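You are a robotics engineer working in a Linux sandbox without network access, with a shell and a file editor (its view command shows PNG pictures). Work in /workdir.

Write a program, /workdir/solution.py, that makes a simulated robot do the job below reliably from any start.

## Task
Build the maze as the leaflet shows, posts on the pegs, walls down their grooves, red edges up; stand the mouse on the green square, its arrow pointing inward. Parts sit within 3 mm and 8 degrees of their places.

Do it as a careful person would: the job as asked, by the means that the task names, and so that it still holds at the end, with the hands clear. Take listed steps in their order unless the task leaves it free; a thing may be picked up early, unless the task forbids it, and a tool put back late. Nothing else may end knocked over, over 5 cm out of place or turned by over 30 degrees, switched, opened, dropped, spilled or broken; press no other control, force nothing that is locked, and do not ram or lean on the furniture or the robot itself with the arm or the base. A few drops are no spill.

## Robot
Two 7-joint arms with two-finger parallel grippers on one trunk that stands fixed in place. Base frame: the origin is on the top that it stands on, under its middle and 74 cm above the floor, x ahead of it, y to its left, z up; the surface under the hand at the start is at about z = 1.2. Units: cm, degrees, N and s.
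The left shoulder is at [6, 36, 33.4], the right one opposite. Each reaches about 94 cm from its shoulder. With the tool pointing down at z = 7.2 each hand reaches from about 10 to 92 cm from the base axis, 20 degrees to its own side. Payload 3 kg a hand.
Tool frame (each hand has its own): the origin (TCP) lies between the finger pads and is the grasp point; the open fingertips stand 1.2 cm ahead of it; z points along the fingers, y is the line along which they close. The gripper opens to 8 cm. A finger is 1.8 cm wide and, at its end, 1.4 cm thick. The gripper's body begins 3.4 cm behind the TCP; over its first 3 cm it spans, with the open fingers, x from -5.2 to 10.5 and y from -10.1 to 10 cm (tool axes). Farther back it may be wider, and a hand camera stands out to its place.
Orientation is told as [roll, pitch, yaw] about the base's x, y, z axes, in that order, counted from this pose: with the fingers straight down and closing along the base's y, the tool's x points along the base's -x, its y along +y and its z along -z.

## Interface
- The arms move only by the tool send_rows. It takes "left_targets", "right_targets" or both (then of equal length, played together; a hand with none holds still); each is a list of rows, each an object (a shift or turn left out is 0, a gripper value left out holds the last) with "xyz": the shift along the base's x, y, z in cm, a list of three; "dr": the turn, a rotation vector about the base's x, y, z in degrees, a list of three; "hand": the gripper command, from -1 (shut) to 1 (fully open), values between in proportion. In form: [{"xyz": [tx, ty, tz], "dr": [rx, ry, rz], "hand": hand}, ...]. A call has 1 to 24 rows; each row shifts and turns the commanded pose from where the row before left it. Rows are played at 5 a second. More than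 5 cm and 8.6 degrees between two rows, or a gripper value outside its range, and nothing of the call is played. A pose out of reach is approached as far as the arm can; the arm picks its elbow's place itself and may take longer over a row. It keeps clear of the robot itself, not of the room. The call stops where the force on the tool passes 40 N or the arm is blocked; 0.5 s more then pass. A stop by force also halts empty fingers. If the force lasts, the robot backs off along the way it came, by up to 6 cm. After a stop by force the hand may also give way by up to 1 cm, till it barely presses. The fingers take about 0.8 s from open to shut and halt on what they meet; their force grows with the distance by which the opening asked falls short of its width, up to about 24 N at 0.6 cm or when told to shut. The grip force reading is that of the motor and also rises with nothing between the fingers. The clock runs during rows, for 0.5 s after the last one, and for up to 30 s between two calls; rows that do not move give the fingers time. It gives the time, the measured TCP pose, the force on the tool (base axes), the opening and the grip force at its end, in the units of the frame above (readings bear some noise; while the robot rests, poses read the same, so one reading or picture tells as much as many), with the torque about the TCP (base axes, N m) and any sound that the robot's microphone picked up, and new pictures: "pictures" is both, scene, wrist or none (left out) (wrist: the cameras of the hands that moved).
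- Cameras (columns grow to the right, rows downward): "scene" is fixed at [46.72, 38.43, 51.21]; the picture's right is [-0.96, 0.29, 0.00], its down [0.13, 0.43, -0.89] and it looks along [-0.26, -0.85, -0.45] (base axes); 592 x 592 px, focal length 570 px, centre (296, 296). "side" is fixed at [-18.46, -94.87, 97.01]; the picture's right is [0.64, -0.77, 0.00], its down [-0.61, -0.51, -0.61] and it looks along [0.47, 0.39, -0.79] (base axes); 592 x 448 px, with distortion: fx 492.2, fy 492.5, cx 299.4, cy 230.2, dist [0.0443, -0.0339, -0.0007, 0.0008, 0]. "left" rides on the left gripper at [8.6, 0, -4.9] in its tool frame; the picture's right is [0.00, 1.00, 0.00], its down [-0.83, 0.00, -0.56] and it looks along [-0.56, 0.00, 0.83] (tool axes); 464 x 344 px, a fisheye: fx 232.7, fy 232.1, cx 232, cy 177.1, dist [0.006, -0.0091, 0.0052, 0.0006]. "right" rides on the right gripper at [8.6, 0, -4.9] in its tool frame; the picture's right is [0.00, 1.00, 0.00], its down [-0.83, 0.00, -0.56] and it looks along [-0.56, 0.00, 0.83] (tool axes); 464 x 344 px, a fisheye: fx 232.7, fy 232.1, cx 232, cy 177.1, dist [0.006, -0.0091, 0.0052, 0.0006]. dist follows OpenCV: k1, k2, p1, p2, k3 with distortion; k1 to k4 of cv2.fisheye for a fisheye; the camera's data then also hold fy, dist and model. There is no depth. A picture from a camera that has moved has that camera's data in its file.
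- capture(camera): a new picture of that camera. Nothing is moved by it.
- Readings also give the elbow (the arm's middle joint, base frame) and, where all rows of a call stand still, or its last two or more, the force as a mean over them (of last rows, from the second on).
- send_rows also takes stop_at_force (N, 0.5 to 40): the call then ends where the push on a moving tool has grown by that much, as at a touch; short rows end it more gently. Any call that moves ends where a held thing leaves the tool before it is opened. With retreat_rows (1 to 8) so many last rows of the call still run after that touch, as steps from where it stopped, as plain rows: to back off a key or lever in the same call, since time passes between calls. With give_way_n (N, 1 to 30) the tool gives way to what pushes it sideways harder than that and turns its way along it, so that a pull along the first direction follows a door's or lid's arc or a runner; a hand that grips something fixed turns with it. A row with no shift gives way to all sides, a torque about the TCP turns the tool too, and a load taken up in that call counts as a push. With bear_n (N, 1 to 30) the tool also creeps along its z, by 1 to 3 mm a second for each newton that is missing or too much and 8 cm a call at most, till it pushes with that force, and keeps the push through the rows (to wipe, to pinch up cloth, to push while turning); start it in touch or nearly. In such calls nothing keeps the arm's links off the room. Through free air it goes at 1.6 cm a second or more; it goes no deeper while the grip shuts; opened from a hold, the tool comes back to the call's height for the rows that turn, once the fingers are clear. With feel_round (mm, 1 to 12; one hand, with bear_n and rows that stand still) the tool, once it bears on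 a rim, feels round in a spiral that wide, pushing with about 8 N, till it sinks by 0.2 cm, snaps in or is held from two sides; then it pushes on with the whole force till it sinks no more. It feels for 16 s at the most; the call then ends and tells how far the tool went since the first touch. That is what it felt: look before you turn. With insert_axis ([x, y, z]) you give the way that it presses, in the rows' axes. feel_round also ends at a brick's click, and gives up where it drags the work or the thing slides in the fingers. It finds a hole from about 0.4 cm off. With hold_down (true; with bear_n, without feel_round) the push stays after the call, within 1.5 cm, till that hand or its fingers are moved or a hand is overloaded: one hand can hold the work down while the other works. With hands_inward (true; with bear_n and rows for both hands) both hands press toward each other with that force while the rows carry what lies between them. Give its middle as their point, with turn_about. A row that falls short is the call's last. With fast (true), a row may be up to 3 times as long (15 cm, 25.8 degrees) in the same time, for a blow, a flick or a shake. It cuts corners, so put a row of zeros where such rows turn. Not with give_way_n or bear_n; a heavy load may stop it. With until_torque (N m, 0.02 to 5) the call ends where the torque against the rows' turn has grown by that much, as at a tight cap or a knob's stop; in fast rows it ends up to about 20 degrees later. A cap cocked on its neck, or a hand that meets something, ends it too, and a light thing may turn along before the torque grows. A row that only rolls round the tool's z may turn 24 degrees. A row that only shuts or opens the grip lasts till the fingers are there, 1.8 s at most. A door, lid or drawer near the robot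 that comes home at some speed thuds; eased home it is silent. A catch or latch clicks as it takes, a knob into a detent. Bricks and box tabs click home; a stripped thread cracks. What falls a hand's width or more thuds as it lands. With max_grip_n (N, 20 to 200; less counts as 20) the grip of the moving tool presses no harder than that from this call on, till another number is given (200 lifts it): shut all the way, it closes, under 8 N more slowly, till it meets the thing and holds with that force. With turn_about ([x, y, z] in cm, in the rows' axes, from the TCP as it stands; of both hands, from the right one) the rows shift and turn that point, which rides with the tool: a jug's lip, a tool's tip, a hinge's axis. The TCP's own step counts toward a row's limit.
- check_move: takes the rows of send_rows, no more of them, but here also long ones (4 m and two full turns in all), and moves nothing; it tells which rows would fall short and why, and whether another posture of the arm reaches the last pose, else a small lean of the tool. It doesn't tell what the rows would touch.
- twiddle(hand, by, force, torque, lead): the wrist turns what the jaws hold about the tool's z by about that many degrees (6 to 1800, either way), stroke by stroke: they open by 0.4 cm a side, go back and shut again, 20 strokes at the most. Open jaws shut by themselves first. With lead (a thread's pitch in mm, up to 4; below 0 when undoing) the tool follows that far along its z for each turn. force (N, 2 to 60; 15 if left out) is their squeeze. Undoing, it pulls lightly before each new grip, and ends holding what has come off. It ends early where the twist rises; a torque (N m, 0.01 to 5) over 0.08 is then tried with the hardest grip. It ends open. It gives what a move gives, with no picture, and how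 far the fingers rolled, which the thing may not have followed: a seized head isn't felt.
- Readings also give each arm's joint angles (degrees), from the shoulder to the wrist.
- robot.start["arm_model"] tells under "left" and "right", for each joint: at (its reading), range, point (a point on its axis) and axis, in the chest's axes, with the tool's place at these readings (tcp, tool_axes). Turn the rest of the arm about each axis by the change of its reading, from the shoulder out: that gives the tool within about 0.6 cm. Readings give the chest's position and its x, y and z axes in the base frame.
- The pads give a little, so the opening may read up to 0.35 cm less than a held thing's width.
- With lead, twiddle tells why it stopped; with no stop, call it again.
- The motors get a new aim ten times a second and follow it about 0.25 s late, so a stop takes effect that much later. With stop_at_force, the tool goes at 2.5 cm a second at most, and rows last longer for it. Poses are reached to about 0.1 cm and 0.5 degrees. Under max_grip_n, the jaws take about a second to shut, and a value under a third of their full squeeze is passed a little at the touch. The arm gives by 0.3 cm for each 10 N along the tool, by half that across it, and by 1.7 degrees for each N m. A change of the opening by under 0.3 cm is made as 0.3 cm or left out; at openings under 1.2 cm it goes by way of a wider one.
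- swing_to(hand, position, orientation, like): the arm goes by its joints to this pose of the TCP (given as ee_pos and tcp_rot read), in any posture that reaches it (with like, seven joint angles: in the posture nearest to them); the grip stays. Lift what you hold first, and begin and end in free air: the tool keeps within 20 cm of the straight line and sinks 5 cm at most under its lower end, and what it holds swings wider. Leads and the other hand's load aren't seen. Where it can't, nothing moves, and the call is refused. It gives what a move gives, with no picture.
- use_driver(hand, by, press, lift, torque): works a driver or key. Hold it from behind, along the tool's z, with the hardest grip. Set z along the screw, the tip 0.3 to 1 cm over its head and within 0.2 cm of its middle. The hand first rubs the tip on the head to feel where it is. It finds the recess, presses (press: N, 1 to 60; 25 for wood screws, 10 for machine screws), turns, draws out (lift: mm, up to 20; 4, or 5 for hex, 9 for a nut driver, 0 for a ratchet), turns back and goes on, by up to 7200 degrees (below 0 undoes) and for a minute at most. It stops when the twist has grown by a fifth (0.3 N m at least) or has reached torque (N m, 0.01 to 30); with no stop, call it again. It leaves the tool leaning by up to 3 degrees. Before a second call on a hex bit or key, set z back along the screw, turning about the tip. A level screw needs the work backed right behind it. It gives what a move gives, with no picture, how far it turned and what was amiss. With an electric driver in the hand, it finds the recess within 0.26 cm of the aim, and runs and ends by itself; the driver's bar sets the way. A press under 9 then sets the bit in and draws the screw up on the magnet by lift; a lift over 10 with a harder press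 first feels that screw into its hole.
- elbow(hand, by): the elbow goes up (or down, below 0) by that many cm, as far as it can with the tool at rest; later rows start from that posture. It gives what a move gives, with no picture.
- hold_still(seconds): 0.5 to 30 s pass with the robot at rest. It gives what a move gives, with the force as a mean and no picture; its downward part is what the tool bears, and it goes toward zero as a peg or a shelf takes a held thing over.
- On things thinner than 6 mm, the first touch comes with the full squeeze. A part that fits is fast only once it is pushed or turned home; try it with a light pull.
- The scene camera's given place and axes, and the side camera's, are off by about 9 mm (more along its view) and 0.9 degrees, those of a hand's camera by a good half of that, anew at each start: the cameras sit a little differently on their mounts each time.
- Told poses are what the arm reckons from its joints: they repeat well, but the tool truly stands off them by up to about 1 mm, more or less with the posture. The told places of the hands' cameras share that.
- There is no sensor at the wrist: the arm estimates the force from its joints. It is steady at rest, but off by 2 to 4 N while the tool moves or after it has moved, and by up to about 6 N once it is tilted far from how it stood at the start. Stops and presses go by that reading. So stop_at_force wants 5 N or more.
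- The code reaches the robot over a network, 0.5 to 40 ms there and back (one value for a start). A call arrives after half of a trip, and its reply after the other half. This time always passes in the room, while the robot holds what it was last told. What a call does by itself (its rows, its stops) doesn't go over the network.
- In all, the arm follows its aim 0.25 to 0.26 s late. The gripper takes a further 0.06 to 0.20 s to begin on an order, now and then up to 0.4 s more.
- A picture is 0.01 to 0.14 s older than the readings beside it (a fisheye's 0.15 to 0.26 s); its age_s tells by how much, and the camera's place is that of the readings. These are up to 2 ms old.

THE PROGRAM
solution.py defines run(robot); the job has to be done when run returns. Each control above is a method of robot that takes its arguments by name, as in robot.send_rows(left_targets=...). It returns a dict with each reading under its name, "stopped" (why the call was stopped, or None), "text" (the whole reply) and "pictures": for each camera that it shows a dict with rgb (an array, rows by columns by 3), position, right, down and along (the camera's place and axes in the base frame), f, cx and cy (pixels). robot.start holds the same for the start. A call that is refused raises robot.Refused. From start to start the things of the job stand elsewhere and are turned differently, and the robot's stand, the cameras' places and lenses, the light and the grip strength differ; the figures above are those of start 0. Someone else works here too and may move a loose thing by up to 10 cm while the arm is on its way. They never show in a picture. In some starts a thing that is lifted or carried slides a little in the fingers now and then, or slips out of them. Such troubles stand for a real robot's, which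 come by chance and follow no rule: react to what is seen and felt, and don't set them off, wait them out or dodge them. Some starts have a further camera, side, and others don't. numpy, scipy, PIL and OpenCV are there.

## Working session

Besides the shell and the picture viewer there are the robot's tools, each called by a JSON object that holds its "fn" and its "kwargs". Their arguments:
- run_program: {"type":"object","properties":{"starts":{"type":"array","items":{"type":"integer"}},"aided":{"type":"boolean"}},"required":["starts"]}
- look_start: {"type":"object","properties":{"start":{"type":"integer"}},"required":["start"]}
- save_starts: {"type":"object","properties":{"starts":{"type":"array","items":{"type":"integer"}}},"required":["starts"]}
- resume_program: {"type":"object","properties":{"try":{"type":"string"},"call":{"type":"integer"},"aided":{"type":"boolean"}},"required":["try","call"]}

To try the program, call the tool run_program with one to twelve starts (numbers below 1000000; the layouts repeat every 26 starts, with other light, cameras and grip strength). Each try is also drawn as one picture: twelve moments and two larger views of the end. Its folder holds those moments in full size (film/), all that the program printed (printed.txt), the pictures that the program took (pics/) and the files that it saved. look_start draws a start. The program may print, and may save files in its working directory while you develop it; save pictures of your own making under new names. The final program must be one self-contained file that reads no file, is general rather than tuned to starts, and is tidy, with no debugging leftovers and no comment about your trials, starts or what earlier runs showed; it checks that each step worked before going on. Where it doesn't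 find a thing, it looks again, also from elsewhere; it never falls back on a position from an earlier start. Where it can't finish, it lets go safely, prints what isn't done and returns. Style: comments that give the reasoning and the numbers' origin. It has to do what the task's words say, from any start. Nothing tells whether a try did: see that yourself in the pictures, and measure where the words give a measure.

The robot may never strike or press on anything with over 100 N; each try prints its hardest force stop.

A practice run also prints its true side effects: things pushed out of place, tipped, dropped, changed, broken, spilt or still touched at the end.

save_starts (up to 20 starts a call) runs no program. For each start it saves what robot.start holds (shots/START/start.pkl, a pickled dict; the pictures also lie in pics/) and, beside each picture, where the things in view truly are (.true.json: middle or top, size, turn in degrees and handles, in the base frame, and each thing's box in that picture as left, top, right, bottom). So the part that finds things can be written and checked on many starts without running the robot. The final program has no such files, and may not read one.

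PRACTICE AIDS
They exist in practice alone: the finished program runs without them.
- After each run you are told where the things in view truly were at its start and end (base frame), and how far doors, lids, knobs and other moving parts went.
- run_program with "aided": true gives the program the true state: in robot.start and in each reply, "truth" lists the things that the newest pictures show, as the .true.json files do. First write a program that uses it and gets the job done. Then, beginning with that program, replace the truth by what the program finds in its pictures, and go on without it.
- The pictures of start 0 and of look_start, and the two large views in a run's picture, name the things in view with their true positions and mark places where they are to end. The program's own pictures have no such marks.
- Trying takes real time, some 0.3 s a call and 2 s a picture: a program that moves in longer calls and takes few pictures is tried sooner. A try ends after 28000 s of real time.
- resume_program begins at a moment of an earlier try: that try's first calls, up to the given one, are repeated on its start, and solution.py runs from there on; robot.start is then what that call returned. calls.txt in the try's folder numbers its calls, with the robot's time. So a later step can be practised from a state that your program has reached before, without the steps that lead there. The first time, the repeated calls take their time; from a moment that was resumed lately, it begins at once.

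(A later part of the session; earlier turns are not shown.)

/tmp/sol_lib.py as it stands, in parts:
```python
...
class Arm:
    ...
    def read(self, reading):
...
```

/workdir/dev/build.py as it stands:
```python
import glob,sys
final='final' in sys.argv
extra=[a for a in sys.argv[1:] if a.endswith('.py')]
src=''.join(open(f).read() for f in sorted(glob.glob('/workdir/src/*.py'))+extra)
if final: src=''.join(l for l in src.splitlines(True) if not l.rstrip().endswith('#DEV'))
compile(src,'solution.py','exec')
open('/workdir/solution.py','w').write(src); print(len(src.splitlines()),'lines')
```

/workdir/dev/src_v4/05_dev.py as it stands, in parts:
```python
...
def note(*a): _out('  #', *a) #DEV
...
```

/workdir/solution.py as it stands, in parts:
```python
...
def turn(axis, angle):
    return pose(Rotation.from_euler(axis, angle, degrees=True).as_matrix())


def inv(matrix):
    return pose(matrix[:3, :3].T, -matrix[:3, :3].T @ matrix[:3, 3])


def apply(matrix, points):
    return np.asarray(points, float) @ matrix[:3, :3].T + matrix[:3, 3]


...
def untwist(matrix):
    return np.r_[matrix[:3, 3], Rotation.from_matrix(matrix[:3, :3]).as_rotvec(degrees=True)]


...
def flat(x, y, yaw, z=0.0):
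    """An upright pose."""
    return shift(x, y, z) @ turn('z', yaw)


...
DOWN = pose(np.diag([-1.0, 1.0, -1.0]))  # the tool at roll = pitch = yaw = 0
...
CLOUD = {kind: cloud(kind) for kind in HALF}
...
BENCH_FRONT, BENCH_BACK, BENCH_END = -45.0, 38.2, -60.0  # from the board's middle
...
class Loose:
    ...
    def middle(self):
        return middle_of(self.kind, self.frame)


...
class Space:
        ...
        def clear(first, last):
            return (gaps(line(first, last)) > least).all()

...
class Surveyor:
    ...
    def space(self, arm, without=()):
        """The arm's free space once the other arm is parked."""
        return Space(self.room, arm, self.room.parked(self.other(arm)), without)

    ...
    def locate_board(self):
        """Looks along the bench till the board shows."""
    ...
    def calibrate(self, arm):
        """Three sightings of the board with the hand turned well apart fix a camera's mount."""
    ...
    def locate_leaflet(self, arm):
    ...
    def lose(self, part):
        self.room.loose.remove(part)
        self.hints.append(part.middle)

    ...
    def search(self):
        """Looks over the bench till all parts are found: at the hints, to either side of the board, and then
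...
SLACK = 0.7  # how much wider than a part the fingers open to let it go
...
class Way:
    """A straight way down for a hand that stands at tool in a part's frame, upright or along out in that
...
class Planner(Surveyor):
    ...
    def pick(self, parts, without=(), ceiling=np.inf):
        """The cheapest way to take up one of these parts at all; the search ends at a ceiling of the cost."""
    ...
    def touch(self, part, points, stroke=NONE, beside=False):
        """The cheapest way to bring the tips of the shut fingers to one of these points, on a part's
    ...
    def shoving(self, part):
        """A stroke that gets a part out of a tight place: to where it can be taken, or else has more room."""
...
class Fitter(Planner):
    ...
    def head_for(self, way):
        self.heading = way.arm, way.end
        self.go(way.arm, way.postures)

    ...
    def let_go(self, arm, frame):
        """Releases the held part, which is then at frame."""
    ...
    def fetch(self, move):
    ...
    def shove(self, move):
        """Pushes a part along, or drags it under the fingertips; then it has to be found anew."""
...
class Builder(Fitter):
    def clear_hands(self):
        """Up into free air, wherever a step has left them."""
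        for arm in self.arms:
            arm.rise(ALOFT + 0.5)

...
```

{"fn": "run_program", "kwargs": {"starts": [2013,2012,2018,2021,2015,2016,2008,2004,2007,2025,2019,2002]}}

```text
start 2013: the program ran to its end; ended at 1010 s after 652 calls; force stops 0; side effects: none; picture: runs/062_start2013/film.png
truly, at the start (base frame, cm): maze post middle [39.4, -32.1, 1.8], turned 148.0 degrees; maze post middle [34.0, 32.2, 1.8], turned 27.0 degrees; maze post middle [16.9, -30.7, 1.8], turned -3.0 degrees; maze post middle [48.6, 37.2, 1.8], turned 15.0 degrees; maze post middle [39.7, -37.7, 1.8], turned 51.0 degrees; maze post middle [29.6, 35.5, 1.8], turned -137.0 degrees; maze wall middle [39.3, 33.9, 1.8], turned 107.0 degrees; maze wall middle [52.5, -37.7, 1.8], turned 8.0 degrees; maze wall middle [16.6, 28.5, 1.8], turned 76.0 degrees; maze wall middle [12.2, -16.6, 1.8], turned -101.0 degrees; maze wall middle [47.0, 28.7, 1.8], turned -94.0 degrees; maze wall middle [31.3, -26.6, 1.8], turned -94.0 degrees; maze wall middle [11.1, 13.3, 1.8], turned 50.0 degrees; maze wall middle [45.7, -27.1, 1.8], turned 91.0 degrees; maze wall middle [57.0, 28.0, 1.8], turned -93.0 degrees; robot mouse middle [41.5, -44.1, 1.1], turned -132.0 degrees
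truly, at the end (base frame, cm): maze post middle [41.2, 1.4, 3.0], turned -90.0 degrees; maze post middle [31.6, 11.0, 3.0], turned -90.0 degrees; maze post middle [41.2, -8.2, 3.0], turned 89.0 degrees; maze post middle [41.2, 11.0, 3.0], turned -90.0 degrees; maze post middle [31.6, -8.2, 3.0], turned -90.0 degrees; maze post middle [31.6, 1.4, 3.0], turned -90.0 degrees; maze wall middle [46.1, -8.2, 3.0], turned 0.0 degrees; maze wall middle [41.2, -3.4, 3.0], turned -90.0 degrees; maze wall middle [21.9, 6.2, 3.0], turned -90.0 degrees; maze wall middle [36.3, 11.0, 3.0], turned -180.0 degrees; maze wall middle [36.4, 1.4, 3.0], turned 180.0 degrees; maze wall middle [31.6, -13.0, 3.0], turned -90.0 degrees; maze wall middle [26.8, 11.0, 3.0], turned -180.0 degrees; maze wall middle [22.0, -3.4, 3.0], turned -90.0 degrees; maze wall middle [22.0, -13.0, 3.0], turned 90.0 degrees; robot mouse middle [26.8, 15.9, 2.3], turned -89.0 degrees
Searching: a post slipped out of the fingers.
Trying again: the fingers did not close on the post.
Trying again: a post is no longer where it was.
Trying again: the wall has been moved.

start 2012: the program ran to its end; ended at 654 s after 474 calls; force stops 0; side effects: none; picture: runs/062_start2012/film.png
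truly, at the start (base frame, cm): maze post middle [52.2, -78.1, 1.8], turned -73.0 degrees; maze post middle [16.6, -49.3, 1.8], turned -116.0 degrees; maze post middle [9.5, -66.7, 1.8], turned 4.0 degrees; maze post middle [46.3, -3.6, 1.8], turned -52.0 degrees; maze post middle [13.0, -71.6, 1.8], turned 107.0 degrees; maze post middle [48.9, -13.6, 1.8], turned 159.0 degrees; maze wall middle [19.2, -24.3, 1.8], turned -23.0 degrees; maze wall middle [42.4, -79.8, 1.8], turned 100.0 degrees; maze wall middle [33.0, -22.3, 1.8], turned -37.0 degrees; maze wall middle [12.9, -82.0, 1.8], turned 134.0 degrees; maze wall middle [32.6, -11.6, 1.8], turned -166.0 degrees; maze wall middle [60.8, -75.4, 1.8], turned 59.0 degrees; maze wall middle [44.4, -25.2, 1.8], turned -164.0 degrees; maze wall middle [23.3, -87.5, 1.8], turned 43.0 degrees; maze wall middle [42.7, -12.5, 1.8], turned 120.0 degrees; robot mouse middle [33.0, -82.5, 1.1], turned -28.0 degrees
truly, at the end (base frame, cm): maze post middle [31.6, -39.0, 3.0], turned 0.0 degrees; maze post middle [41.2, -58.2, 3.0], turned -179.0 degrees; maze post middle [41.2, -48.6, 3.0], turned 90.0 degrees; maze post middle [31.6, -48.6, 3.0], turned -90.0 degrees; maze post middle [41.2, -39.0, 3.0], turned -179.0 degrees; maze post middle [31.6, -58.2, 3.0], turned 1.0 degrees; maze wall middle [22.1, -63.0, 3.0], turned -90.0 degrees; maze wall middle [36.4, -48.6, 3.0], turned 180.0 degrees; maze wall middle [22.0, -43.8, 3.0], turned -90.0 degrees; maze wall middle [46.1, -58.2, 3.0], turned 180.0 degrees; maze wall middle [31.7, -63.0, 3.0], turned 90.0 degrees; maze wall middle [22.0, -53.3, 3.0], turned 90.0 degrees; maze wall middle [36.5, -39.0, 3.0], turned 180.0 degrees; maze wall middle [41.2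, -53.4, 3.0], turned -90.0 degrees; maze wall middle [26.8, -38.9, 3.0], turned 0.0 degrees; robot mouse middle [26.8, -34.1, 2.3], turned -90.0 degrees

start 2018: the program ran to its end; ended at 1073 s after 694 calls; force stops 0; side effects: none; picture: runs/062_start2018/film.png
truly, at the start (base frame, cm): maze post middle [12.3, -3.7, 1.8], turned -129.0 degrees; maze post middle [38.9, 41.8, 1.8], turned 137.0 degrees; maze post middle [56.1, -25.2, 1.8], turned -89.0 degrees; maze post middle [39.1, 25.6, 1.8], turned 106.0 degrees; maze post middle [51.6, -45.5, 1.8], turned 178.0 degrees; maze post middle [24.2, 28.1, 1.8], turned -168.0 degrees; maze wall middle [47.4, 42.9, 1.8], turned 131.0 degrees; maze wall middle [20.6, -19.8, 1.8], turned -173.0 degrees; maze wall middle [14.1, 18.9, 1.8], turned -97.0 degrees; maze wall middle [26.0, -43.9, 1.8], turned 65.0 degrees; maze wall middle [16.8, 35.0, 1.8], turned -98.0 degrees; maze wall middle [21.5, -29.4, 1.8], turned -50.0 degrees; maze wall middle [46.2, 23.8, 1.8], turned 158.0 degrees; maze wall middle [40.7, -28.4, 1.8], turned -68.0 degrees; maze wall middle [6.5, 15.3, 1.8], turned 12.0 degrees; robot mouse middle [34.2, -28.7, 1.1], turned 8.0 degrees
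truly, at the end (base frame, cm): maze post middle [41.2, 1.4, 3.0], turned -180.0 degrees; maze post middle [41.2, -8.2, 3.0], turned -90.0 degrees; maze post middle [41.2, 11.0, 3.0], turned 2.0 degrees; maze post middle [31.6, 11.0, 3.0], turned 179.0 degrees; maze post middle [31.6, -8.2, 3.0], turned -90.0 degrees; maze post middle [31.6, 1.4, 3.0], turned -180.0 degrees; maze wall middle [41.2, -3.5, 3.0], turned 90.0 degrees; maze wall middle [26.9, 11.0, 3.0], turned 0.0 degrees; maze wall middle [22.0, 6.1, 3.0], turned 90.0 degrees; maze wall middle [31.5, -13.0, 3.0], turned -90.0 degrees; maze wall middle [22.1, -3.4, 3.0], turned 90.0 degrees; maze wall middle [36.4, 10.9, 3.0], turned 0.0 degrees; maze wall middle [46.1, -8.2, 3.0], turned 180.0 degrees; maze wall middle [36.5, 1.3, 3.0], turned 180.0 degrees; maze wall middle [22.0, -13.0, 3.0], turned 90.0 degrees; robot mouse middle [26.8, 15.7, 2.3], turned -91.0 degrees
Searching: a post slipped out of the fingers.
Trying again: a post is no longer where it was.
Searching: a wall slipped out of the fingers.
Searching: a wall slipped out of the fingers.

start 2021: the program ran to its end; ended at 940 s after 603 calls; force stops 0; side effects: none; picture: runs/062_start2021/film.png
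truly, at the start (base frame, cm): maze post middle [18.3, -61.5, 1.8], turned 24.0 degrees; maze post middle [21.1, -4.4, 1.8], turned 58.0 degrees; maze post middle [36.3, -76.4, 1.8], turned 12.0 degrees; maze post middle [10.5, -15.2, 1.8], turned 46.0 degrees; maze post middle [24.4, -73.4, 1.8], turned -80.0 degrees; maze post middle [17.5, -13.1, 1.8], turned 71.0 degrees; maze wall middle [26.0, 17.2, 1.8], turned 130.0 degrees; maze wall middle [18.8, -31.9, 1.8], turned -109.0 degrees; maze wall middle [29.9, -0.6, 1.8], turned -124.0 degrees; maze wall middle [49.3, -60.0, 1.8], turned -95.0 degrees; maze wall middle [4.0, 6.9, 1.8], turned -178.0 degrees; maze wall middle [34.0, -63.6, 1.8], turned 35.0 degrees; maze wall middle [51.3, -1.1, 1.8], turned 51.0 degrees; maze wall middle [20.6, -68.0, 1.8], turned -5.0 degrees; maze wall middle [41.4, 5.2, 1.8], turned 34.0 degrees; robot mouse middle [12.5, -59.1, 1.1], turned 3.0 degrees
truly, at the end (base frame, cm): maze post middle [41.2, -38.2, 3.0], turned 95.0 degrees; maze post middle [31.6, -28.6, 3.0], turned 0.0 degrees; maze post middle [31.6, -19.0, 3.0], turned -90.0 degrees; maze post middle [41.2, -19.0, 3.0], turned 90.0 degrees; maze post middle [31.6, -38.2, 3.0], turned -90.0 degrees; maze post middle [41.2, -28.6, 3.0], turned 0.0 degrees; maze wall middle [46.1, -38.1, 3.0], turned 0.0 degrees; maze wall middle [22.1, -23.8, 3.0], turned 90.0 degrees; maze wall middle [41.2, -33.3, 3.0], turned -91.0 degrees; maze wall middle [26.8, -19.0, 3.0], turned 0.0 degrees; maze wall middle [22.0, -43.0, 3.0], turned 90.0 degrees; maze wall middle [36.5, -19.0, 3.0], turned 0.0 degrees; maze wall middle [31.6, -42.9, 3.0], turned -90.0 degrees; maze wall middle [22.0, -33.4, 3.0], turned 90.0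 degrees; maze wall middle [36.5, -28.6, 3.0], turned 0.0 degrees; robot mouse middle [26.9, -14.1, 2.3], turned -90.0 degrees

start 2015: the program ran to its end; ended at 688 s after 494 calls; force stops 0; side effects: none; picture: runs/062_start2015/film.png
truly, at the start (base frame, cm): maze post middle [56.8, -46.6, 1.8], turned -58.0 degrees; maze post middle [8.8, 7.2, 1.8], turned 137.0 degrees; maze post middle [37.4, -42.2, 1.8], turned 49.0 degrees; maze post middle [38.2, 6.8, 1.8], turned -7.0 degrees; maze post middle [47.8, -45.4, 1.8], turned -101.0 degrees; maze post middle [21.2, 7.4, 1.8], turned -119.0 degrees; maze wall middle [47.0, 12.5, 1.8], turned 40.0 degrees; maze wall middle [28.4, -56.3, 1.8], turned 140.0 degrees; maze wall middle [10.6, 14.1, 1.8], turned 164.0 degrees; maze wall middle [12.7, -65.0, 1.8], turned -171.0 degrees; maze wall middle [41.4, 24.3, 1.8], turned -53.0 degrees; maze wall middle [9.0, -50.5, 1.8], turned 162.0 degrees; maze wall middle [33.9, 15.5, 1.8], turned -88.0 degrees; maze wall middle [50.6, -56.7, 1.8], turned 136.0 degrees; maze wall middle [26.3, 11.9, 1.8], turned 79.0 degrees; robot mouse middle [36.5, -66.1, 1.1], turned 175.0 degrees
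truly, at the end (base frame, cm): maze post middle [41.2, -9.0, 3.0], turned 0.0 degrees; maze post middle [41.2, -18.6, 3.0], turned 89.0 degrees; maze post middle [31.6, -9.0, 3.0], turned 88.0 degrees; maze post middle [31.6, -28.2, 3.0], turned -90.0 degrees; maze post middle [41.2, -28.2, 3.0], turned -89.0 degrees; maze post middle [31.6, -18.6, 3.0], turned -180.0 degrees; maze wall middle [41.2, -23.4, 3.0], turned 90.0 degrees; maze wall middle [36.5, -9.1, 3.0], turned -180.0 degrees; maze wall middle [22.0, -33.0, 3.0], turned -90.0 degrees; maze wall middle [22.0, -23.4, 3.0], turned -90.0 degrees; maze wall middle [36.4, -18.6, 3.0], turned 180.0 degrees; maze wall middle [22.0, -13.8, 3.0], turned -90.0 degrees; maze wall middle [46.0, -28.3, 3.0], turned -180.0 degrees; maze wall middle [26.8, -8.9, 3.0], turned -180.0 degrees; maze wall middle [31.6, -33.0, 3.0], turned -90.0 degrees; robot mouse middle [26.8, -4.2, 2.3], turned -90.0 degrees

start 2016: the program ran to its end; ended at 685 s after 505 calls; force stops 0; side effects: none; picture: runs/062_start2016/film.png
truly, at the start (base frame, cm): maze post middle [36.0, -80.8, 1.8], turned -68.0 degrees; maze post middle [26.2, 1.1, 1.8], turned 53.0 degrees; maze post middle [32.4, -62.7, 1.8], turned -133.0 degrees; maze post middle [11.0, -25.2, 1.8], turned -166.0 degrees; maze post middle [38.8, -88.0, 1.8], turned -127.0 degrees; maze post middle [13.3, -15.1, 1.8], turned -154.0 degrees; maze wall middle [19.3, -10.0, 1.8], turned -107.0 degrees; maze wall middle [6.3, -72.9, 1.8], turned -62.0 degrees; maze wall middle [11.1, 4.1, 1.8], turned 11.0 degrees; maze wall middle [17.3, -74.9, 1.8], turned 137.0 degrees; maze wall middle [51.1, -3.2, 1.8], turned -151.0 degrees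; maze wall middle [55.1, -72.7, 1.8], turned -31.0 degrees; maze wall middle [35.0, -3.8, 1.8], turned -32.0 degrees; maze wall middle [24.3, -73.3, 1.8], turned 100.0 degrees; maze wall middle [44.3, -11.9, 1.8], turned -117.0 degrees; robot mouse middle [15.8, -59.7, 1.1], turned -20.0 degrees
truly, at the end (base frame, cm): maze post middle [31.6, -38.6, 3.0], turned 0.0 degrees; maze post middle [31.6, -48.2, 3.0], turned 0.0 degrees; maze post middle [41.2, -38.6, 3.0], turned 0.0 degrees; maze post middle [41.2, -48.2, 3.0], turned 0.0 degrees; maze post middle [31.6, -29.0, 3.0], turned 180.0 degrees; maze post middle [41.2, -29.0, 3.0], turned 0.0 degrees; maze wall middle [22.0, -33.9, 3.0], turned -90.0 degrees; maze wall middle [22.0, -43.4, 3.0], turned -90.0 degrees; maze wall middle [22.0, -53.0, 3.0], turned -90.0 degrees; maze wall middle [36.4, -28.9, 3.0], turned 180.0 degrees; maze wall middle [41.2, -43.3, 3.0], turned 90.0 degrees; maze wall middle [36.4, -38.6, 3.0], turned 0.0 degrees; maze wall middle [26.7, -28.9, 3.0], turned 0.0 degrees; maze wall middle [31.6, -53.0, 3.0], turned 90.0 degrees; maze wall middle [46.0, -48.2, 3.0], turned 180.0 degrees; robot mouse middle [26.8, -24.2, 2.3], turned -90.0 degrees

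start 2008: the program ran to its end; ended at 792 s after 535 calls; force stops 0; side effects: none; picture: runs/062_start2008/film.png
truly, at the start (base frame, cm): maze post middle [38.5, -30.8, 1.8], turned -105.0 degrees; maze post middle [13.5, 10.3, 1.8], turned -35.0 degrees; maze post middle [31.7, -47.6, 1.8], turned 44.0 degrees; maze post middle [16.0, -0.4, 1.8], turned -158.0 degrees; maze post middle [13.5, -20.3, 1.8], turned 107.0 degrees; maze post middle [9.6, 24.1, 1.8], turned -96.0 degrees; maze wall middle [25.8, 33.2, 1.8], turned -106.0 degrees; maze wall middle [52.8, -35.4, 1.8], turned 23.0 degrees; maze wall middle [7.3, 15.3, 1.8], turned -169.0 degrees; maze wall middle [25.1, -26.5, 1.8], turned -100.0 degrees; maze wall middle [42.6, 38.8, 1.8], turned 23.0 degrees; maze wall middle [9.6, -12.0, 1.8], turned 126.0 degrees; maze wall middle [55.9, 31.5, 1.8], turned -142.0 degrees; maze wall middle [25.1, -35.9, 1.8], turned -40.0 degrees; maze wall middle [33.1, 32.0, 1.8], turned 153.0 degrees; robot mouse middle [45.0, -24.8, 1.1], turned -82.0 degrees
truly, at the end (base frame, cm): maze post middle [31.6, -8.2, 3.0], turned 90.0 degrees; maze post middle [31.6, 11.0, 3.0], turned -180.0 degrees; maze post middle [41.2, 11.0, 3.0], turned -1.0 degrees; maze post middle [31.6, 1.4, 3.0], turned 90.0 degrees; maze post middle [41.2, -8.2, 3.0], turned -1.0 degrees; maze post middle [41.2, 1.4, 3.0], turned 0.0 degrees; maze wall middle [22.0, 6.1, 3.0], turned 90.0 degrees; maze wall middle [26.8, 11.0, 3.0], turned 0.0 degrees; maze wall middle [31.6, -12.9, 3.0], turned 90.0 degrees; maze wall middle [41.2, -3.4, 3.0], turned 90.0 degrees; maze wall middle [36.4, 1.3, 3.0], turned 0.0 degrees; maze wall middle [46.1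, -8.3, 3.0], turned 0.0 degrees; maze wall middle [22.0, -3.4, 3.0], turned -90.0 degrees; maze wall middle [22.0, -13.0, 3.0], turned -90.0 degrees; maze wall middle [36.4, 11.1, 3.0], turned -180.0 degrees; robot mouse middle [26.8, 15.8, 2.3], turned -90.0 degrees

start 2004: the program ran to its end; ended at 825 s after 589 calls; force stops 0; side effects: none; picture: runs/062_start2004/film.png
truly, at the start (base frame, cm): maze post middle [40.6, -70.0, 1.8], turned 122.0 degrees; maze post middle [10.6, -3.2, 1.8], turned -163.0 degrees; maze post middle [28.6, -71.4, 1.8], turned 68.0 degrees; maze post middle [10.8, -22.0, 1.8], turned 42.0 degrees; maze post middle [49.4, -59.3, 1.8], turned 151.0 degrees; maze post middle [17.4, -2.2, 1.8], turned 179.0 degrees; maze wall middle [8.7, -8.3, 1.8], turned -11.0 degrees; maze wall middle [17.3, -31.3, 1.8], turned -100.0 degrees; maze wall middle [16.9, 7.6, 1.8], turned 149.0 degrees; maze wall middle [40.1, -56.6, 1.8], turned -124.0 degrees; maze wall middle [45.8, 12.8, 1.8], turned 117.0 degrees; maze wall middle [13.0, -48.0, 1.8], turned -165.0 degrees; maze wall middle [29.6, 3.0, 1.8], turned -90.0 degrees; maze wall middle [27.6, -63.5, 1.8], turned -39.0 degrees; maze wall middle [45.8, -1.2, 1.8], turned -179.0 degrees; robot mouse middle [10.6, -61.8, 1.1], turned -145.0 degrees
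truly, at the end (base frame, cm): maze post middle [31.6, -38.2, 3.0], turned 179.0 degrees; maze post middle [41.2, -19.0, 3.0], turned 0.0 degrees; maze post middle [31.6, -19.0, 3.0], turned 88.0 degrees; maze post middle [41.2, -28.6, 3.0], turned 90.0 degrees; maze post middle [31.6, -28.6, 3.0], turned 90.0 degrees; maze post middle [41.2, -38.2, 3.0], turned 2.0 degrees; maze wall middle [22.0, -43.0, 3.0], turned -90.0 degrees; maze wall middle [22.0, -33.3, 3.0], turned -90.0 degrees; maze wall middle [26.7, -19.0, 3.0], turned 180.0 degrees; maze wall middle [36.5, -19.0, 3.0], turned -180.0 degrees; maze wall middle [36.4, -28.6, 3.0], turned 180.0 degrees; maze wall middle [22.0, -23.8, 3.0], turned -90.0 degrees; maze wall middle [46.1, -38.2, 3.0], turned -180.0 degrees; maze wall middle [31.6, -43.0, 3.0], turned -90.0 degrees; maze wall middle [41.2, -33.4, 3.0], turned 90.0 degrees; robot mouse middle [26.8, -14.1, 2.3], turned -91.0 degrees
Trying again: the post has been moved.
Searching: a mouse slipped out of the fingers.

start 2007: the program ran to its end; ended at 725 s after 505 calls; force stops 0; side effects: none; picture: runs/062_start2007/film.png
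truly, at the start (base frame, cm): maze post middle [41.8, -52.3, 1.8], turned 157.0 degrees; maze post middle [53.5, -5.0, 1.8], turned 71.0 degrees; maze post middle [5.7, -59.5, 1.8], turned 101.0 degrees; maze post middle [28.3, -3.8, 1.8], turned -62.0 degrees; maze post middle [24.7, -75.7, 1.8], turned 76.0 degrees; maze post middle [38.2, -0.7, 1.8], turned -132.0 degrees; maze wall middle [20.2, -3.0, 1.8], turned 175.0 degrees; maze wall middle [26.4, -56.2, 1.8], turned 177.0 degrees; maze wall middle [59.4, 7.0, 1.8], turned 12.0 degrees; maze wall middle [12.1, -23.7, 1.8], turned 137.0 degrees; maze wall middle [30.6, 3.7, 1.8], turned -52.0 degrees; maze wall middle [41.1, -73.5, 1.8], turned 9.0 degrees; maze wall middle [43.5, 2.9, 1.8], turned -94.0 degrees; maze wall middle [17.8, -46.8, 1.8], turned -125.0 degrees; maze wall middle [29.8, 12.6, 1.8], turned -134.0 degrees; robot mouse middle [39.0, -62.1, 1.1], turned 129.0 degrees
truly, at the end (base frame, cm): maze post middle [41.2, -38.2, 3.0], turned 180.0 degrees; maze post middle [41.2, -28.6, 3.0], turned -90.0 degrees; maze post middle [41.2, -19.0, 3.0], turned -180.0 degrees; maze post middle [31.6, -28.6, 3.0], turned -180.0 degrees; maze post middle [31.6, -19.0, 3.0], turned 180.0 degrees; maze post middle [31.6, -38.2, 3.0], turned 179.0 degrees; maze wall middle [36.5, -19.0, 3.0], turned 0.0 degrees; maze wall middle [22.0, -43.0, 3.0], turned 90.0 degrees; maze wall middle [36.4, -28.6, 3.0], turned 180.0 degrees; maze wall middle [22.0, -23.8, 3.0], turned 91.0 degrees; maze wall middle [26.8, -19.0, 3.0], turned -180.0 degrees; maze wall middle [31.6, -43.0, 3.0], turned -90.0 degrees; maze wall middle [41.3, -33.4, 3.0], turned 90.0 degrees; maze wall middle [22.0, -33.4,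 3.0], turned 90.0 degrees; maze wall middle [46.1, -38.2, 3.0], turned 0.0 degrees; robot mouse middle [26.8, -14.2, 2.3], turned -90.0 degrees

start 2025: the program ran to its end; ended at 807 s after 566 calls; force stops 0; side effects: none; picture: runs/062_start2025/film.png
truly, at the start (base frame, cm): maze post middle [10.3, -4.7, 1.8], turned -125.0 degrees; maze post middle [31.8, 43.4, 1.8], turned 18.0 degrees; maze post middle [27.0, -29.3, 1.8], turned -157.0 degrees; maze post middle [53.4, 42.0, 1.8], turned 166.0 degrees; maze post middle [27.2, -24.4, 1.8], turned 49.0 degrees; maze post middle [58.1, 35.1, 1.8], turned 71.0 degrees; maze wall middle [25.9, 26.2, 1.8], turned -1.0 degrees; maze wall middle [27.3, -39.7, 1.8], turned -178.0 degrees; maze wall middle [11.5, 3.4, 1.8], turned -120.0 degrees; maze wall middle [58.1, -34.4, 1.8], turned -125.0 degrees; maze wall middle [41.8, 33.2, 1.8], turned 148.0 degrees; maze wall middle [42.3, -35.2, 1.8], turned -63.0 degrees; maze wall middle [8.4, 21.0, 1.8], turned 33.0 degrees; maze wall middle [49.9, -26.6, 1.8], turned 4.0 degrees; maze wall middle [29.1, 37.2, 1.8], turned -135.0 degrees; robot mouse middle [11.4, -18.6, 1.1], turned -60.0 degrees
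truly, at the end (base frame, cm): maze post middle [41.2, 1.4, 3.0], turned 90.0 degrees; maze post middle [41.2, -8.2, 3.0], turned 89.0 degrees; maze post middle [41.2, 11.0, 3.0], turned -89.0 degrees; maze post middle [31.6, -8.2, 3.0], turned 90.0 degrees; maze post middle [31.6, 1.4, 3.0], turned -93.0 degrees; maze post middle [31.6, 11.0, 3.0], turned 90.0 degrees; maze wall middle [31.7, -12.9, 3.0], turned -90.0 degrees; maze wall middle [36.4, 11.0, 3.0], turned 180.0 degrees; maze wall middle [22.0, 6.2, 3.0], turned -90.0 degrees; maze wall middle [26.9, 11.0, 3.0], turned 180.0 degrees; maze wall middle [41.2, -3.4, 3.0], turned 90.0 degrees; maze wall middle [46.0, -8.3, 3.0], turned 0.0 degrees; maze wall middle [22.0, -3.3, 3.0], turned 90.0 degrees; maze wall middle [36.5, 1.4, 3.0], turned 0.0 degrees; maze wall middle [22.0, -13.0, 3.0], turned 90.0 degrees; robot mouse middle [26.8, 15.9, 2.3], turned -90.0 degrees
Trying again: the mouse has shifted in the fingers.

start 2019: the program ran to its end; ended at 855 s after 586 calls; force stops 0; side effects: none; picture: runs/062_start2019/film.png
truly, at the start (base frame, cm): maze post middle [37.2, -57.0, 1.8], turned -76.0 degrees; maze post middle [26.1, 16.0, 1.8], turned -33.0 degrees; maze post middle [46.0, -56.6, 1.8], turned -85.0 degrees; maze post middle [17.3, -12.3, 1.8], turned -71.0 degrees; maze post middle [25.3, -53.7, 1.8], turned -54.0 degrees; maze post middle [11.9, -3.4, 1.8], turned 63.0 degrees; maze wall middle [17.2, 16.6, 1.8], turned 160.0 degrees; maze wall middle [57.8, -56.7, 1.8], turned 17.0 degrees; maze wall middle [31.7, 3.1, 1.8], turned 14.0 degrees; maze wall middle [35.4, -46.1, 1.8], turned 90.0 degrees; maze wall middle [15.9, 27.1, 1.8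], turned 8.0 degrees; maze wall middle [31.9, -68.7, 1.8], turned -118.0 degrees; maze wall middle [8.9, 9.7, 1.8], turned -169.0 degrees; maze wall middle [48.4, -49.0, 1.8], turned 125.0 degrees; maze wall middle [46.4, 23.2, 1.8], turned -136.0 degrees; robot mouse middle [19.1, -60.2, 1.1], turned 53.0 degrees
truly, at the end (base frame, cm): maze post middle [41.2, -28.2, 3.0], turned -90.0 degrees; maze post middle [31.6, -18.6, 3.0], turned -90.0 degrees; maze post middle [31.6, -28.2, 3.0], turned -91.0 degrees; maze post middle [41.2, -18.6, 3.0], turned -175.0 degrees; maze post middle [31.6, -9.0, 3.0], turned 93.0 degrees; maze post middle [41.2, -9.0, 3.0], turned -1.0 degrees; maze wall middle [46.0, -28.3, 3.0], turned 0.0 degrees; maze wall middle [41.3, -23.5, 3.0], turned 90.0 degrees; maze wall middle [22.0, -13.9, 3.0], turned -90.0 degrees; maze wall middle [36.4, -8.9, 3.0], turned 180.0 degrees; maze wall middle [22.0, -23.4, 3.0], turned 90.0 degrees; maze wall middle [26.8, -9.0, 3.0], turned 0.0 degrees; maze wall middle [22.0, -33.0, 3.0], turned 90.0 degrees; maze wall middle [31.6, -33.1, 3.0], turned 90.0 degrees; maze wall middle [36.4, -18.6, 3.0], turned 0.0 degrees; robot mouse middle [26.8, -4.2, 2.3], turned -90.0 degrees
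Trying again: the fingers met something on their way down to a wall.
Trying again: the fingers met something on their way down to a wall.
Trying again: the fingers did not close on the wall.

start 2002: the program ran to its end; ended at 747 s after 497 calls; force stops 0; side effects: none; picture: runs/062_start2002/film.png
truly, at the start (base frame, cm): maze post middle [51.6, -80.0, 1.8], turned -19.0 degrees; maze post middle [30.4, -25.6, 1.8], turned -57.0 degrees; maze post middle [20.8, -73.6, 1.8], turned 103.0 degrees; maze post middle [54.2, -19.0, 1.8], turned 35.0 degrees; maze post middle [46.2, -94.4, 1.8], turned 18.0 degrees; maze post middle [50.4, -22.0, 1.8], turned 39.0 degrees; maze wall middle [6.1, -19.0, 1.8], turned 135.0 degrees; maze wall middle [48.0, -73.2, 1.8], turned 56.0 degrees; maze wall middle [17.7, -8.3, 1.8], turned -4.0 degrees; maze wall middle [13.3, -65.3, 1.8], turned 90.0 degrees; maze wall middle [17.5, -24.5, 1.8], turned 141.0 degrees; maze wall middle [18.6, -88.2, 1.8], turned -62.0 degrees; maze wall middle [30.4, -7.7, 1.8], turned -13.0 degrees; maze wall middle [31.6, -79.3, 1.8], turned -105.0 degrees; maze wall middle [34.8, -14.9, 1.8], turned 140.0 degrees; robot mouse middle [7.3, -73.3, 1.1], turned -149.0 degrees
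truly, at the end (base frame, cm): maze post middle [31.6, -48.6, 3.0], turned 90.0 degrees; maze post middle [41.2, -58.2, 3.0], turned 90.0 degrees; maze post middle [41.2, -48.6, 3.0], turned 92.0 degrees; maze post middle [31.6, -58.2, 3.0], turned 90.0 degrees; maze post middle [31.6, -39.0, 3.0], turned -1.0 degrees; maze post middle [41.2, -39.0, 3.0], turned 90.0 degrees; maze wall middle [22.0, -53.4, 3.0], turned -90.0 degrees; maze wall middle [36.4, -48.7, 3.0], turned 180.0 degrees; maze wall middle [22.0, -43.8, 3.0], turned -90.0 degrees; maze wall middle [31.6, -63.0, 3.0], turned 90.0 degrees; maze wall middle [22.1, -62.9, 3.0], turned -90.0 degrees; maze wall middle [41.3, -53.4, 3.0], turned -90.0 degrees; maze wall middle [26.9, -39.0, 3.0], turned 0.0 degrees; maze wall middle [46.1, -58.1, 3.0], turned 180.0 degrees; maze wall middle [36.4, -39.1, 3.0], turned -180.0 degrees; robot mouse middle [26.7, -34.3, 2.3], turned -90.0 degrees
```

```bash
cd /workdir && cp solution.py dev/final_062.py && rm -rf dev/src_v5 && cp -r src dev/src_v5 && cat > dev/x21.py <<'E'


def _build(self):
    # lay a wall flat and push it against the room's back wall, then let the ordinary recovery fetch it
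    arm = self.locate_board()
    self.calibrate(arm)
    self.locate_leaflet(arm)
    self.search()
    room = self.room
    side = 1
    cands = [p for p in room.loose if p.kind == 'wall' and (inv(room.board) @ p.frame)[1, 3] > 20]
    move = self.pick(sorted(cands, key=lambda p: -p.frame[0, 3])[:2])
    self.fetch(move)
    arm = move.fetch.arm
    best = None
    for y in (40, 44, 36):
        for x in (33.0, 32.0, 31.0, 30):
            for yaw in (90, -90):
                for lean in (50, -50):
                    frame = room.board @ flat(x, y, yaw, 1.6) @ turn('x', lean)
                    way = Way(self.space(arm), frame, inv(arm.held.frame), arm.held.width + SLACK)
                    if way.cost < np.inf and best is None: best = way
    note('DEV place', untwist(best.frame).round(1))
    self.head_for(best)
    arm.move(best.end, 0.5, stop_at_force=8)
    part = self.let_go(arm, best.frame)
    self.lose(part); self.clear_hands(); self.search()
    part = max((p for p in room.loose if p.kind == 'wall'), key=lambda p: p.frame[0, 3])
    note('DEV lies', part.middle.round(2), part.frame[2, :3].round(2))
    gap = room.board[0, 3] + BENCH_BACK - apply(part.frame, CLOUD['wall'])[:, 0].max()
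    tops = [part.middle + (-1.3, 0, 0.5)]
    mv = self.touch(part, tops, np.array([max(gap, 0.2), 0, 0]))
    note('DEV gap', gap, mv.cost)
    if mv.part:
        self.shove(mv); self.clear_hands(); self.search()
    room.nooks.clear(); room.mishaps.clear()
    part = max((p for p in room.loose if p.kind == 'wall'), key=lambda p: p.frame[0, 3])
    note('DEV lies', part.middle.round(2), part.frame[2, :3].round(2))
    self.lose(part); self.search()
    for _ in range(4):
        part = max((p for p in room.loose if p.kind == 'wall' and not p.upright), key=lambda p: p.frame[0, 3])
        note('DEV now', part.middle.round(2), part.frame[2, :3].round(2))
        mv = self.pick([part])
        if not mv.part: mv = self.shoving(part)
        note('DEV move', mv.cost, mv.grip and mv.grip.name, mv.stroke, untwist(mv.fetch.end @ DOWN).round(1))
        if mv.grip:
            self.fetch(mv); note('DEV FETCHED'); return
        try: self.shove(mv)
        except Failed as e: note('FAULT', e); room.mishaps.append(self.heading)
        self.clear_hands(); self.search()
Builder.build = _build
E
python dev/build.py dev/x21.py
```

```text
2528 lines
```

View /workdir/runs/062_start2018/film.png

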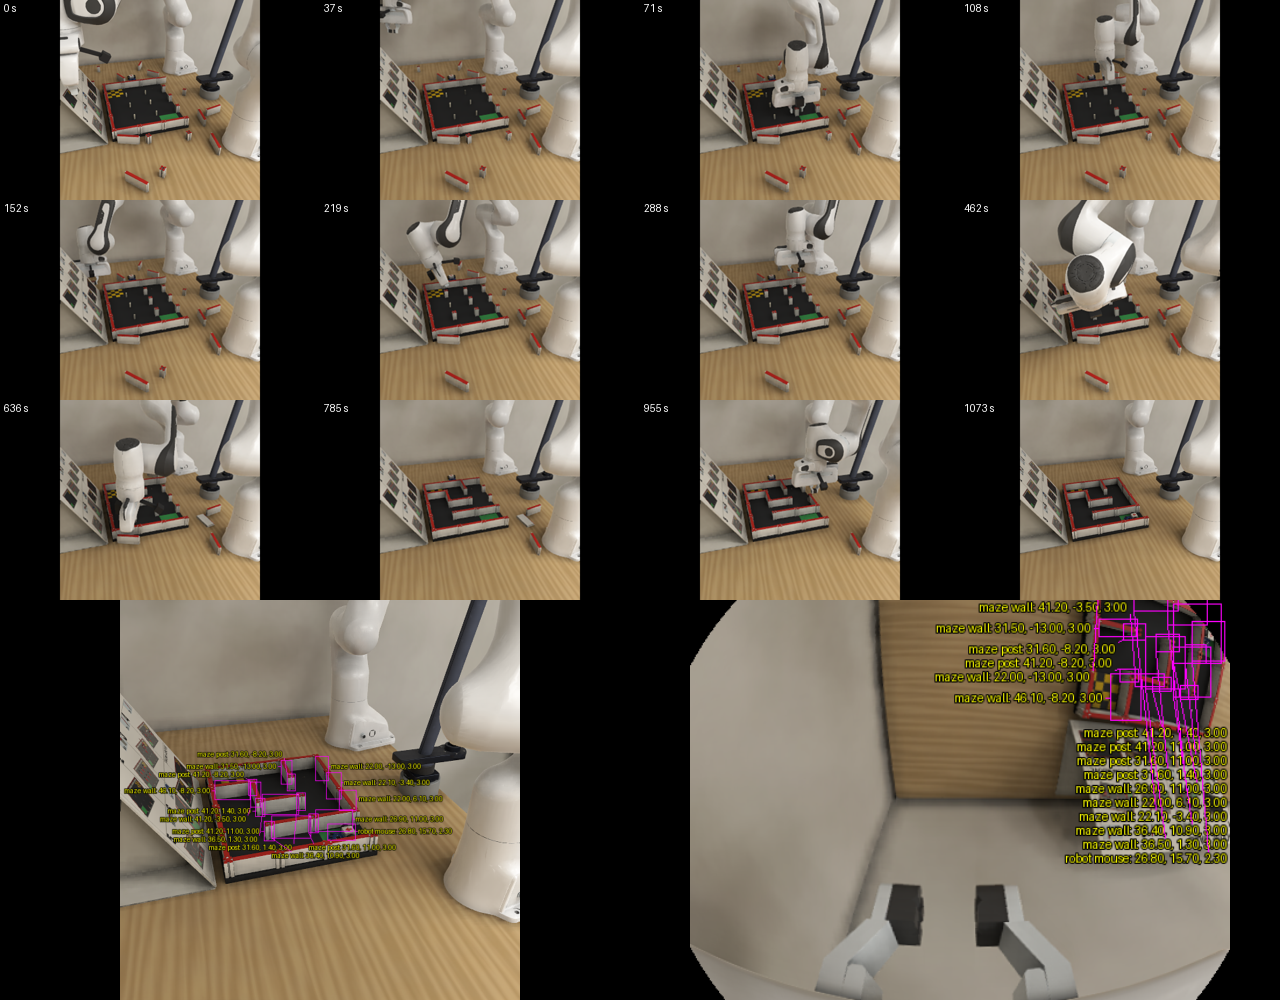

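{"fn": "resume_program", "kwargs": {"try": "062_start2016", "call": 1}}

```text
start 2016: the program ran to its end; ended at 114 s after 82 calls; force stops 0; side effects: none; picture: runs/063_start2016/film.png
truly, at the start (base frame, cm): maze post middle [36.0, -80.8, 1.8], turned -68.0 degrees; maze post middle [26.2, 1.1, 1.8], turned 53.0 degrees; maze post middle [32.4, -62.7, 1.8], turned -133.0 degrees; maze post middle [11.0, -25.2, 1.8], turned -166.0 degrees; maze post middle [38.8, -88.0, 1.8], turned -127.0 degrees; maze post middle [13.3, -15.1, 1.8], turned -154.0 degrees; maze wall middle [19.3, -10.0, 1.8], turned -107.0 degrees; maze wall middle [6.3, -72.9, 1.8], turned -62.0 degrees; maze wall middle [11.1, 4.1, 1.8], turned 11.0 degrees; maze wall middle [17.3, -74.9, 1.8], turned 137.0 degrees; maze wall middle [51.1, -3.2, 1.8], turned -151.0 degrees; maze wall middle [55.1, -72.7, 1.8], turned -31.0 degrees; maze wall middle [35.0, -3.8, 1.8], turned -32.0 degrees; maze wall middle [24.3, -73.3, 1.8], turned 100.0 degrees; maze wall middle [44.3, -11.9, 1.8], turned -117.0 degrees; robot mouse middle [15.8, -59.7, 1.1], turned -20.0 degrees
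truly, at the end (base frame, cm): maze post middle [36.0, -80.8, 1.8], turned -68.0 degrees; maze post middle [26.2, 1.1, 1.8], turned 53.0 degrees; maze post middle [32.4, -62.7, 1.8], turned -133.0 degrees; maze post middle [11.0, -25.2, 1.8], turned -166.0 degrees; maze post middle [38.8, -88.0, 1.8], turned -127.0 degrees; maze post middle [13.3, -15.1, 1.8], turned -154.0 degrees; maze wall middle [19.3, -10.0, 1.8], turned -107.0 degrees; maze wall middle [6.3, -72.9, 1.8], turned -62.0 degrees; maze wall middle [11.1, 4.1, 1.8], turned 11.0 degrees; maze wall middle [17.3, -74.9, 1.8], turned 137.0 degrees; maze wall middle [51.0, -3.1, 1.8], turned -151.0 degrees; maze wall middle [55.1, -72.7, 1.8], turned -31.0 degrees; maze wall middle [35.0, -3.8, 1.8], turned -32.0 degrees; maze wall middle [24.3, -73.3, 1.8], turned 100.0 degrees; maze wall middle [44.3, -11.9, 1.8], turned -117.0 degrees; robot mouse middle [15.8, -59.7, 1.1], turned -20.0 degrees
Not finished: 'NoneType' object has no attribute 'frame'. Still to be put in: post at [(1, 2)], post at [(2, 2)], post at [(3, 2)], post at [(1, 1)], post at [(2, 1)], post at [(3, 1)], wall at [(3, 2), (3, 3)], wall at [(2, 2), (3, 2)], wall at [(2, 1), (2, 2)], wall at [(1, 1), (1, 2)], wall at [(1, 0), (1, 1)], wall at [(3, 1), (4, 1)], wall at [(1, 0), (2, 0)], wall at [(2, 0), (3, 0)], wall at [(3, 0), (4, 0)], mouse at [(0.5, 0.5)]
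```

```bash
cd /workdir && python - <<'E'
s=open('dev/x21.py').read()
a=s.index("    for y in (40, 44, 36):"); b=s.index("    note('DEV place'")
s=s[:a]+'''    dice = np.random.default_rng(0); sp = self.space(arm)
    for x in np.linspace(35, 22, 1500):
        frame = room.board @ flat(x, dice.uniform(36, 48), dice.uniform(0, 360), 3.0) @ turn('x', dice.choice((-1, 1)) * dice.uniform(25, 45)) @ turn('y', dice.uniform(-25, 25))
        way = Way(sp, frame, inv(arm.held.frame), arm.held.width + SLACK)
        if way.cost < 6:
            best = way
            break
'''+s[b:]
open('dev/x21.py','w').write(s)
E
python dev/build.py dev/x21.py
```

```text
2528 lines
```

{"fn": "resume_program", "kwargs": {"try": "062_start2016", "call": 1}}

```text
start 2016: the program ran to its end; ended at 142 s after 101 calls; force stops 0; side effects: none; picture: runs/064_start2016/film.png
truly, at the start (base frame, cm): maze post middle [36.0, -80.8, 1.8], turned -68.0 degrees; maze post middle [26.2, 1.1, 1.8], turned 53.0 degrees; maze post middle [32.4, -62.7, 1.8], turned -133.0 degrees; maze post middle [11.0, -25.2, 1.8], turned -166.0 degrees; maze post middle [38.8, -88.0, 1.8], turned -127.0 degrees; maze post middle [13.3, -15.1, 1.8], turned -154.0 degrees; maze wall middle [19.3, -10.0, 1.8], turned -107.0 degrees; maze wall middle [6.3, -72.9, 1.8], turned -62.0 degrees; maze wall middle [11.1, 4.1, 1.8], turned 11.0 degrees; maze wall middle [17.3, -74.9, 1.8], turned 137.0 degrees; maze wall middle [51.1, -3.2, 1.8], turned -151.0 degrees; maze wall middle [55.1, -72.7, 1.8], turned -31.0 degrees; maze wall middle [35.0, -3.8, 1.8], turned -32.0 degrees; maze wall middle [24.3, -73.3, 1.8], turned 100.0 degrees; maze wall middle [44.3, -11.9, 1.8], turned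 -117.0 degrees; robot mouse middle [15.8, -59.7, 1.1], turned -20.0 degrees
truly, at the end (base frame, cm): maze post middle [36.0, -80.8, 1.8], turned -68.0 degrees; maze post middle [26.2, 1.1, 1.8], turned 53.0 degrees; maze post middle [32.4, -62.7, 1.8], turned -133.0 degrees; maze post middle [11.0, -25.2, 1.8], turned -166.0 degrees; maze post middle [38.8, -88.0, 1.8], turned -127.0 degrees; maze post middle [13.3, -15.1, 1.8], turned -154.0 degrees; maze wall middle [19.3, -10.0, 1.8], turned -107.0 degrees; maze wall middle [6.3, -72.9, 1.8], turned -62.0 degrees; maze wall middle [11.1, 4.1, 1.8], turned 11.0 degrees; maze wall middle [17.3, -74.9, 1.8], turned 137.0 degrees; maze wall middle [71.0, 3.6, 1.8], turned -124.0 degrees; maze wall middle [55.1, -72.7, 1.8], turned -31.0 degrees; maze wall middle [35.0, -3.8, 1.8], turned -32.0 degrees; maze wall middle [24.3, -73.3, 1.8], turned 100.0 degrees; maze wall middle [44.3, -11.9, 1.8], turned -117.0 degrees; robot mouse middle [15.8, -59.7, 1.1], turned -20.0 degrees
Not finished: the fingers met something on their way down. Still to be put in: post at [(1, 2)], post at [(2, 2)], post at [(3, 2)], post at [(1, 1)], post at [(2, 1)], post at [(3, 1)], wall at [(3, 2), (3, 3)], wall at [(2, 2), (3, 2)], wall at [(2, 1), (2, 2)], wall at [(1, 1), (1, 2)], wall at [(1, 0), (1, 1)], wall at [(3, 1), (4, 1)], wall at [(1, 0), (2, 0)], wall at [(2, 0), (3, 0)], wall at [(3, 0), (4, 0)], mouse at [(0.5, 0.5)]
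```

```bash
cd /workdir && d=$(ls -d runs/06*_start2016 | tail -1); sed -n '/DEV place/,$p' $d/log.txt | grep -v "view v\|sight board\|adjust\|seen \|swing\|^  0\.\|^ *-\?[0-9.]* .*\]$" | cut -c1-190 | head -70
```

```text
    112.2 r rows [69.19, 4.21, 5.04] [-36.1, -20.7, 54.7] F[0.6, 1.3, 0.5] w0.95 g36.6 j[54, 55, -26, 92, -48, 15, 40] 
    113.1 r rows [69.19, 4.19, 5.04] [-36.1, -20.7, 55.2] F[0.8, 1.5, 0.7] w1.65 g0.1 j[54, 55, -26, 92, -48, 14, 40] 
    114.4 r rows [69.22, 4.19, 10.56] [-36.0, -20.7, 55.2] F[2.6, 3.3, -0.7] w1.65 g0.0 j[53, 47, -24, 95, -47, 18, 35] 
  # new wall [70.9  3.6 -0. ] 56
  # search [70.  4.  4.] 30 missing 0 doubt 399.7
  # DEV gap 0.9135469043962559 7.364843191067573
    122.2 r rows [65.44, 5.25, 21.19] [0.6, 34.2, -179.7] F[0.7, 2.1, 2.0] w0.0 g26.0 j[32, 29, 4, 103, -50, 28, -104] 
    129.5 r rows [69.16, 3.52, 5.01] [-0.2, 57.1, 179.8] F[2.7, 4.1, -0.3] w0.0 g25.1 j[58, 56, -31, 89, -103, 15, -33] STOP stopped in row 6 (right hand): the force on the tool changed by a
  # Traceback (most recent call last):
  File "solution.py", line 2471, in run
    builder.build()
    ~~~~~~~~~~~~~^^
  File "solution.py", line 2512, in _build
    self.shove(mv); self.clear_hands(); self.search()
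    ~~~~~~~~~~^^^^
  File "solution.py", line 2306, in shove
    self.reach_down(arm, tool)
    ~~~~~~~~~~~~~~~^^^^^^^^^^^
  File "solution.py", line 2267, in reach_down
    raise Failed('the fingers met something on their way down')
<run_path>.Failed: the fingers met something on their way down

    130.6 r rows [69.13, 3.55, 9.23] [-0.3, 57.0, 179.8] F[2.5, 4.6, -1.4] w0.0 g25.6 j[58, 51, -31, 93, -100, 14, -38] 
```

```bash
cd /workdir && python - <<'E'
s=open('dev/x21.py').read()
s=s.replace("dice.uniform(0, 360), 3.0) @ turn('x', dice.choice((-1, 1)) * dice.uniform(25, 45)) @ turn('y', dice.uniform(-25, 25))","dice.choice((90, -90)) + dice.uniform(-15, 15), dice.uniform(3, 8)) @ turn('x', dice.choice((-1, 1)) * dice.uniform(50, 75)) @ turn('y', dice.uniform(-10, 10))")
s=s.replace("np.linspace(35, 22, 1500)","np.linspace(36, 22, 4000)").replace("way.cost < 6","way.cost < 8")
s=s.replace("part.middle + (-1.3, 0, 0.5)","np.r_[part.middle[:2] + (-1.2, 0), apply(part.frame, CLOUD['wall'])[:, 2].max()]")
open('dev/x21.py','w').write(s)
E
python dev/build.py dev/x21.py
```

```text
2528 lines
```

{"fn": "resume_program", "kwargs": {"try": "062_start2016", "call": 1}}

```text
start 2016: the program ran to its end; ended at 295 s after 172 calls; force stops 0; side effects: none; picture: runs/065_start2016/film.png
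truly, at the start (base frame, cm): maze post middle [36.0, -80.8, 1.8], turned -68.0 degrees; maze post middle [26.2, 1.1, 1.8], turned 53.0 degrees; maze post middle [32.4, -62.7, 1.8], turned -133.0 degrees; maze post middle [11.0, -25.2, 1.8], turned -166.0 degrees; maze post middle [38.8, -88.0, 1.8], turned -127.0 degrees; maze post middle [13.3, -15.1, 1.8], turned -154.0 degrees; maze wall middle [19.3, -10.0, 1.8], turned -107.0 degrees; maze wall middle [6.3, -72.9, 1.8], turned -62.0 degrees; maze wall middle [11.1, 4.1, 1.8], turned 11.0 degrees; maze wall middle [17.3, -74.9, 1.8], turned 137.0 degrees; maze wall middle [51.1, -3.2, 1.8], turned -151.0 degrees; maze wall middle [55.1, -72.7, 1.8], turned -31.0 degrees; maze wall middle [35.0, -3.8, 1.8], turned -32.0 degrees; maze wall middle [24.3, -73.3, 1.8], turned 100.0 degrees; maze wall middle [44.3, -11.9, 1.8], turned -117.0 degrees; robot mouse middle [15.8, -59.7, 1.1], turned -20.0 degrees
truly, at the end (base frame, cm): maze post middle [36.0, -80.8, 1.8], turned -68.0 degrees; maze post middle [26.2, 1.1, 1.8], turned 53.0 degrees; maze post middle [32.4, -62.7, 1.8], turned -133.0 degrees; maze post middle [11.0, -25.2, 1.8], turned -166.0 degrees; maze post middle [38.8, -88.0, 1.8], turned -127.0 degrees; maze post middle [13.3, -15.1, 1.8], turned -154.0 degrees; maze wall middle [19.3, -10.0, 1.8], turned -107.0 degrees; maze wall middle [6.3, -72.9, 1.8], turned -62.0 degrees; maze wall middle [11.1, 4.1, 1.8], turned 11.0 degrees; maze wall middle [17.3, -74.9, 1.8], turned 137.0 degrees; maze wall middle [58.7, 10.3, 0.5], turned -87.0 degrees; maze wall middle [55.1, -72.7, 1.8], turned -31.0 degrees; maze wall middle [35.0, -3.8, 1.8], turned -32.0 degrees; maze wall middle [24.3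, -73.3, 1.8], turned 100.0 degrees; maze wall middle [44.3, -11.9, 1.8], turned -117.0 degrees; robot mouse middle [15.8, -59.7, 1.1], turned -20.0 degrees
```

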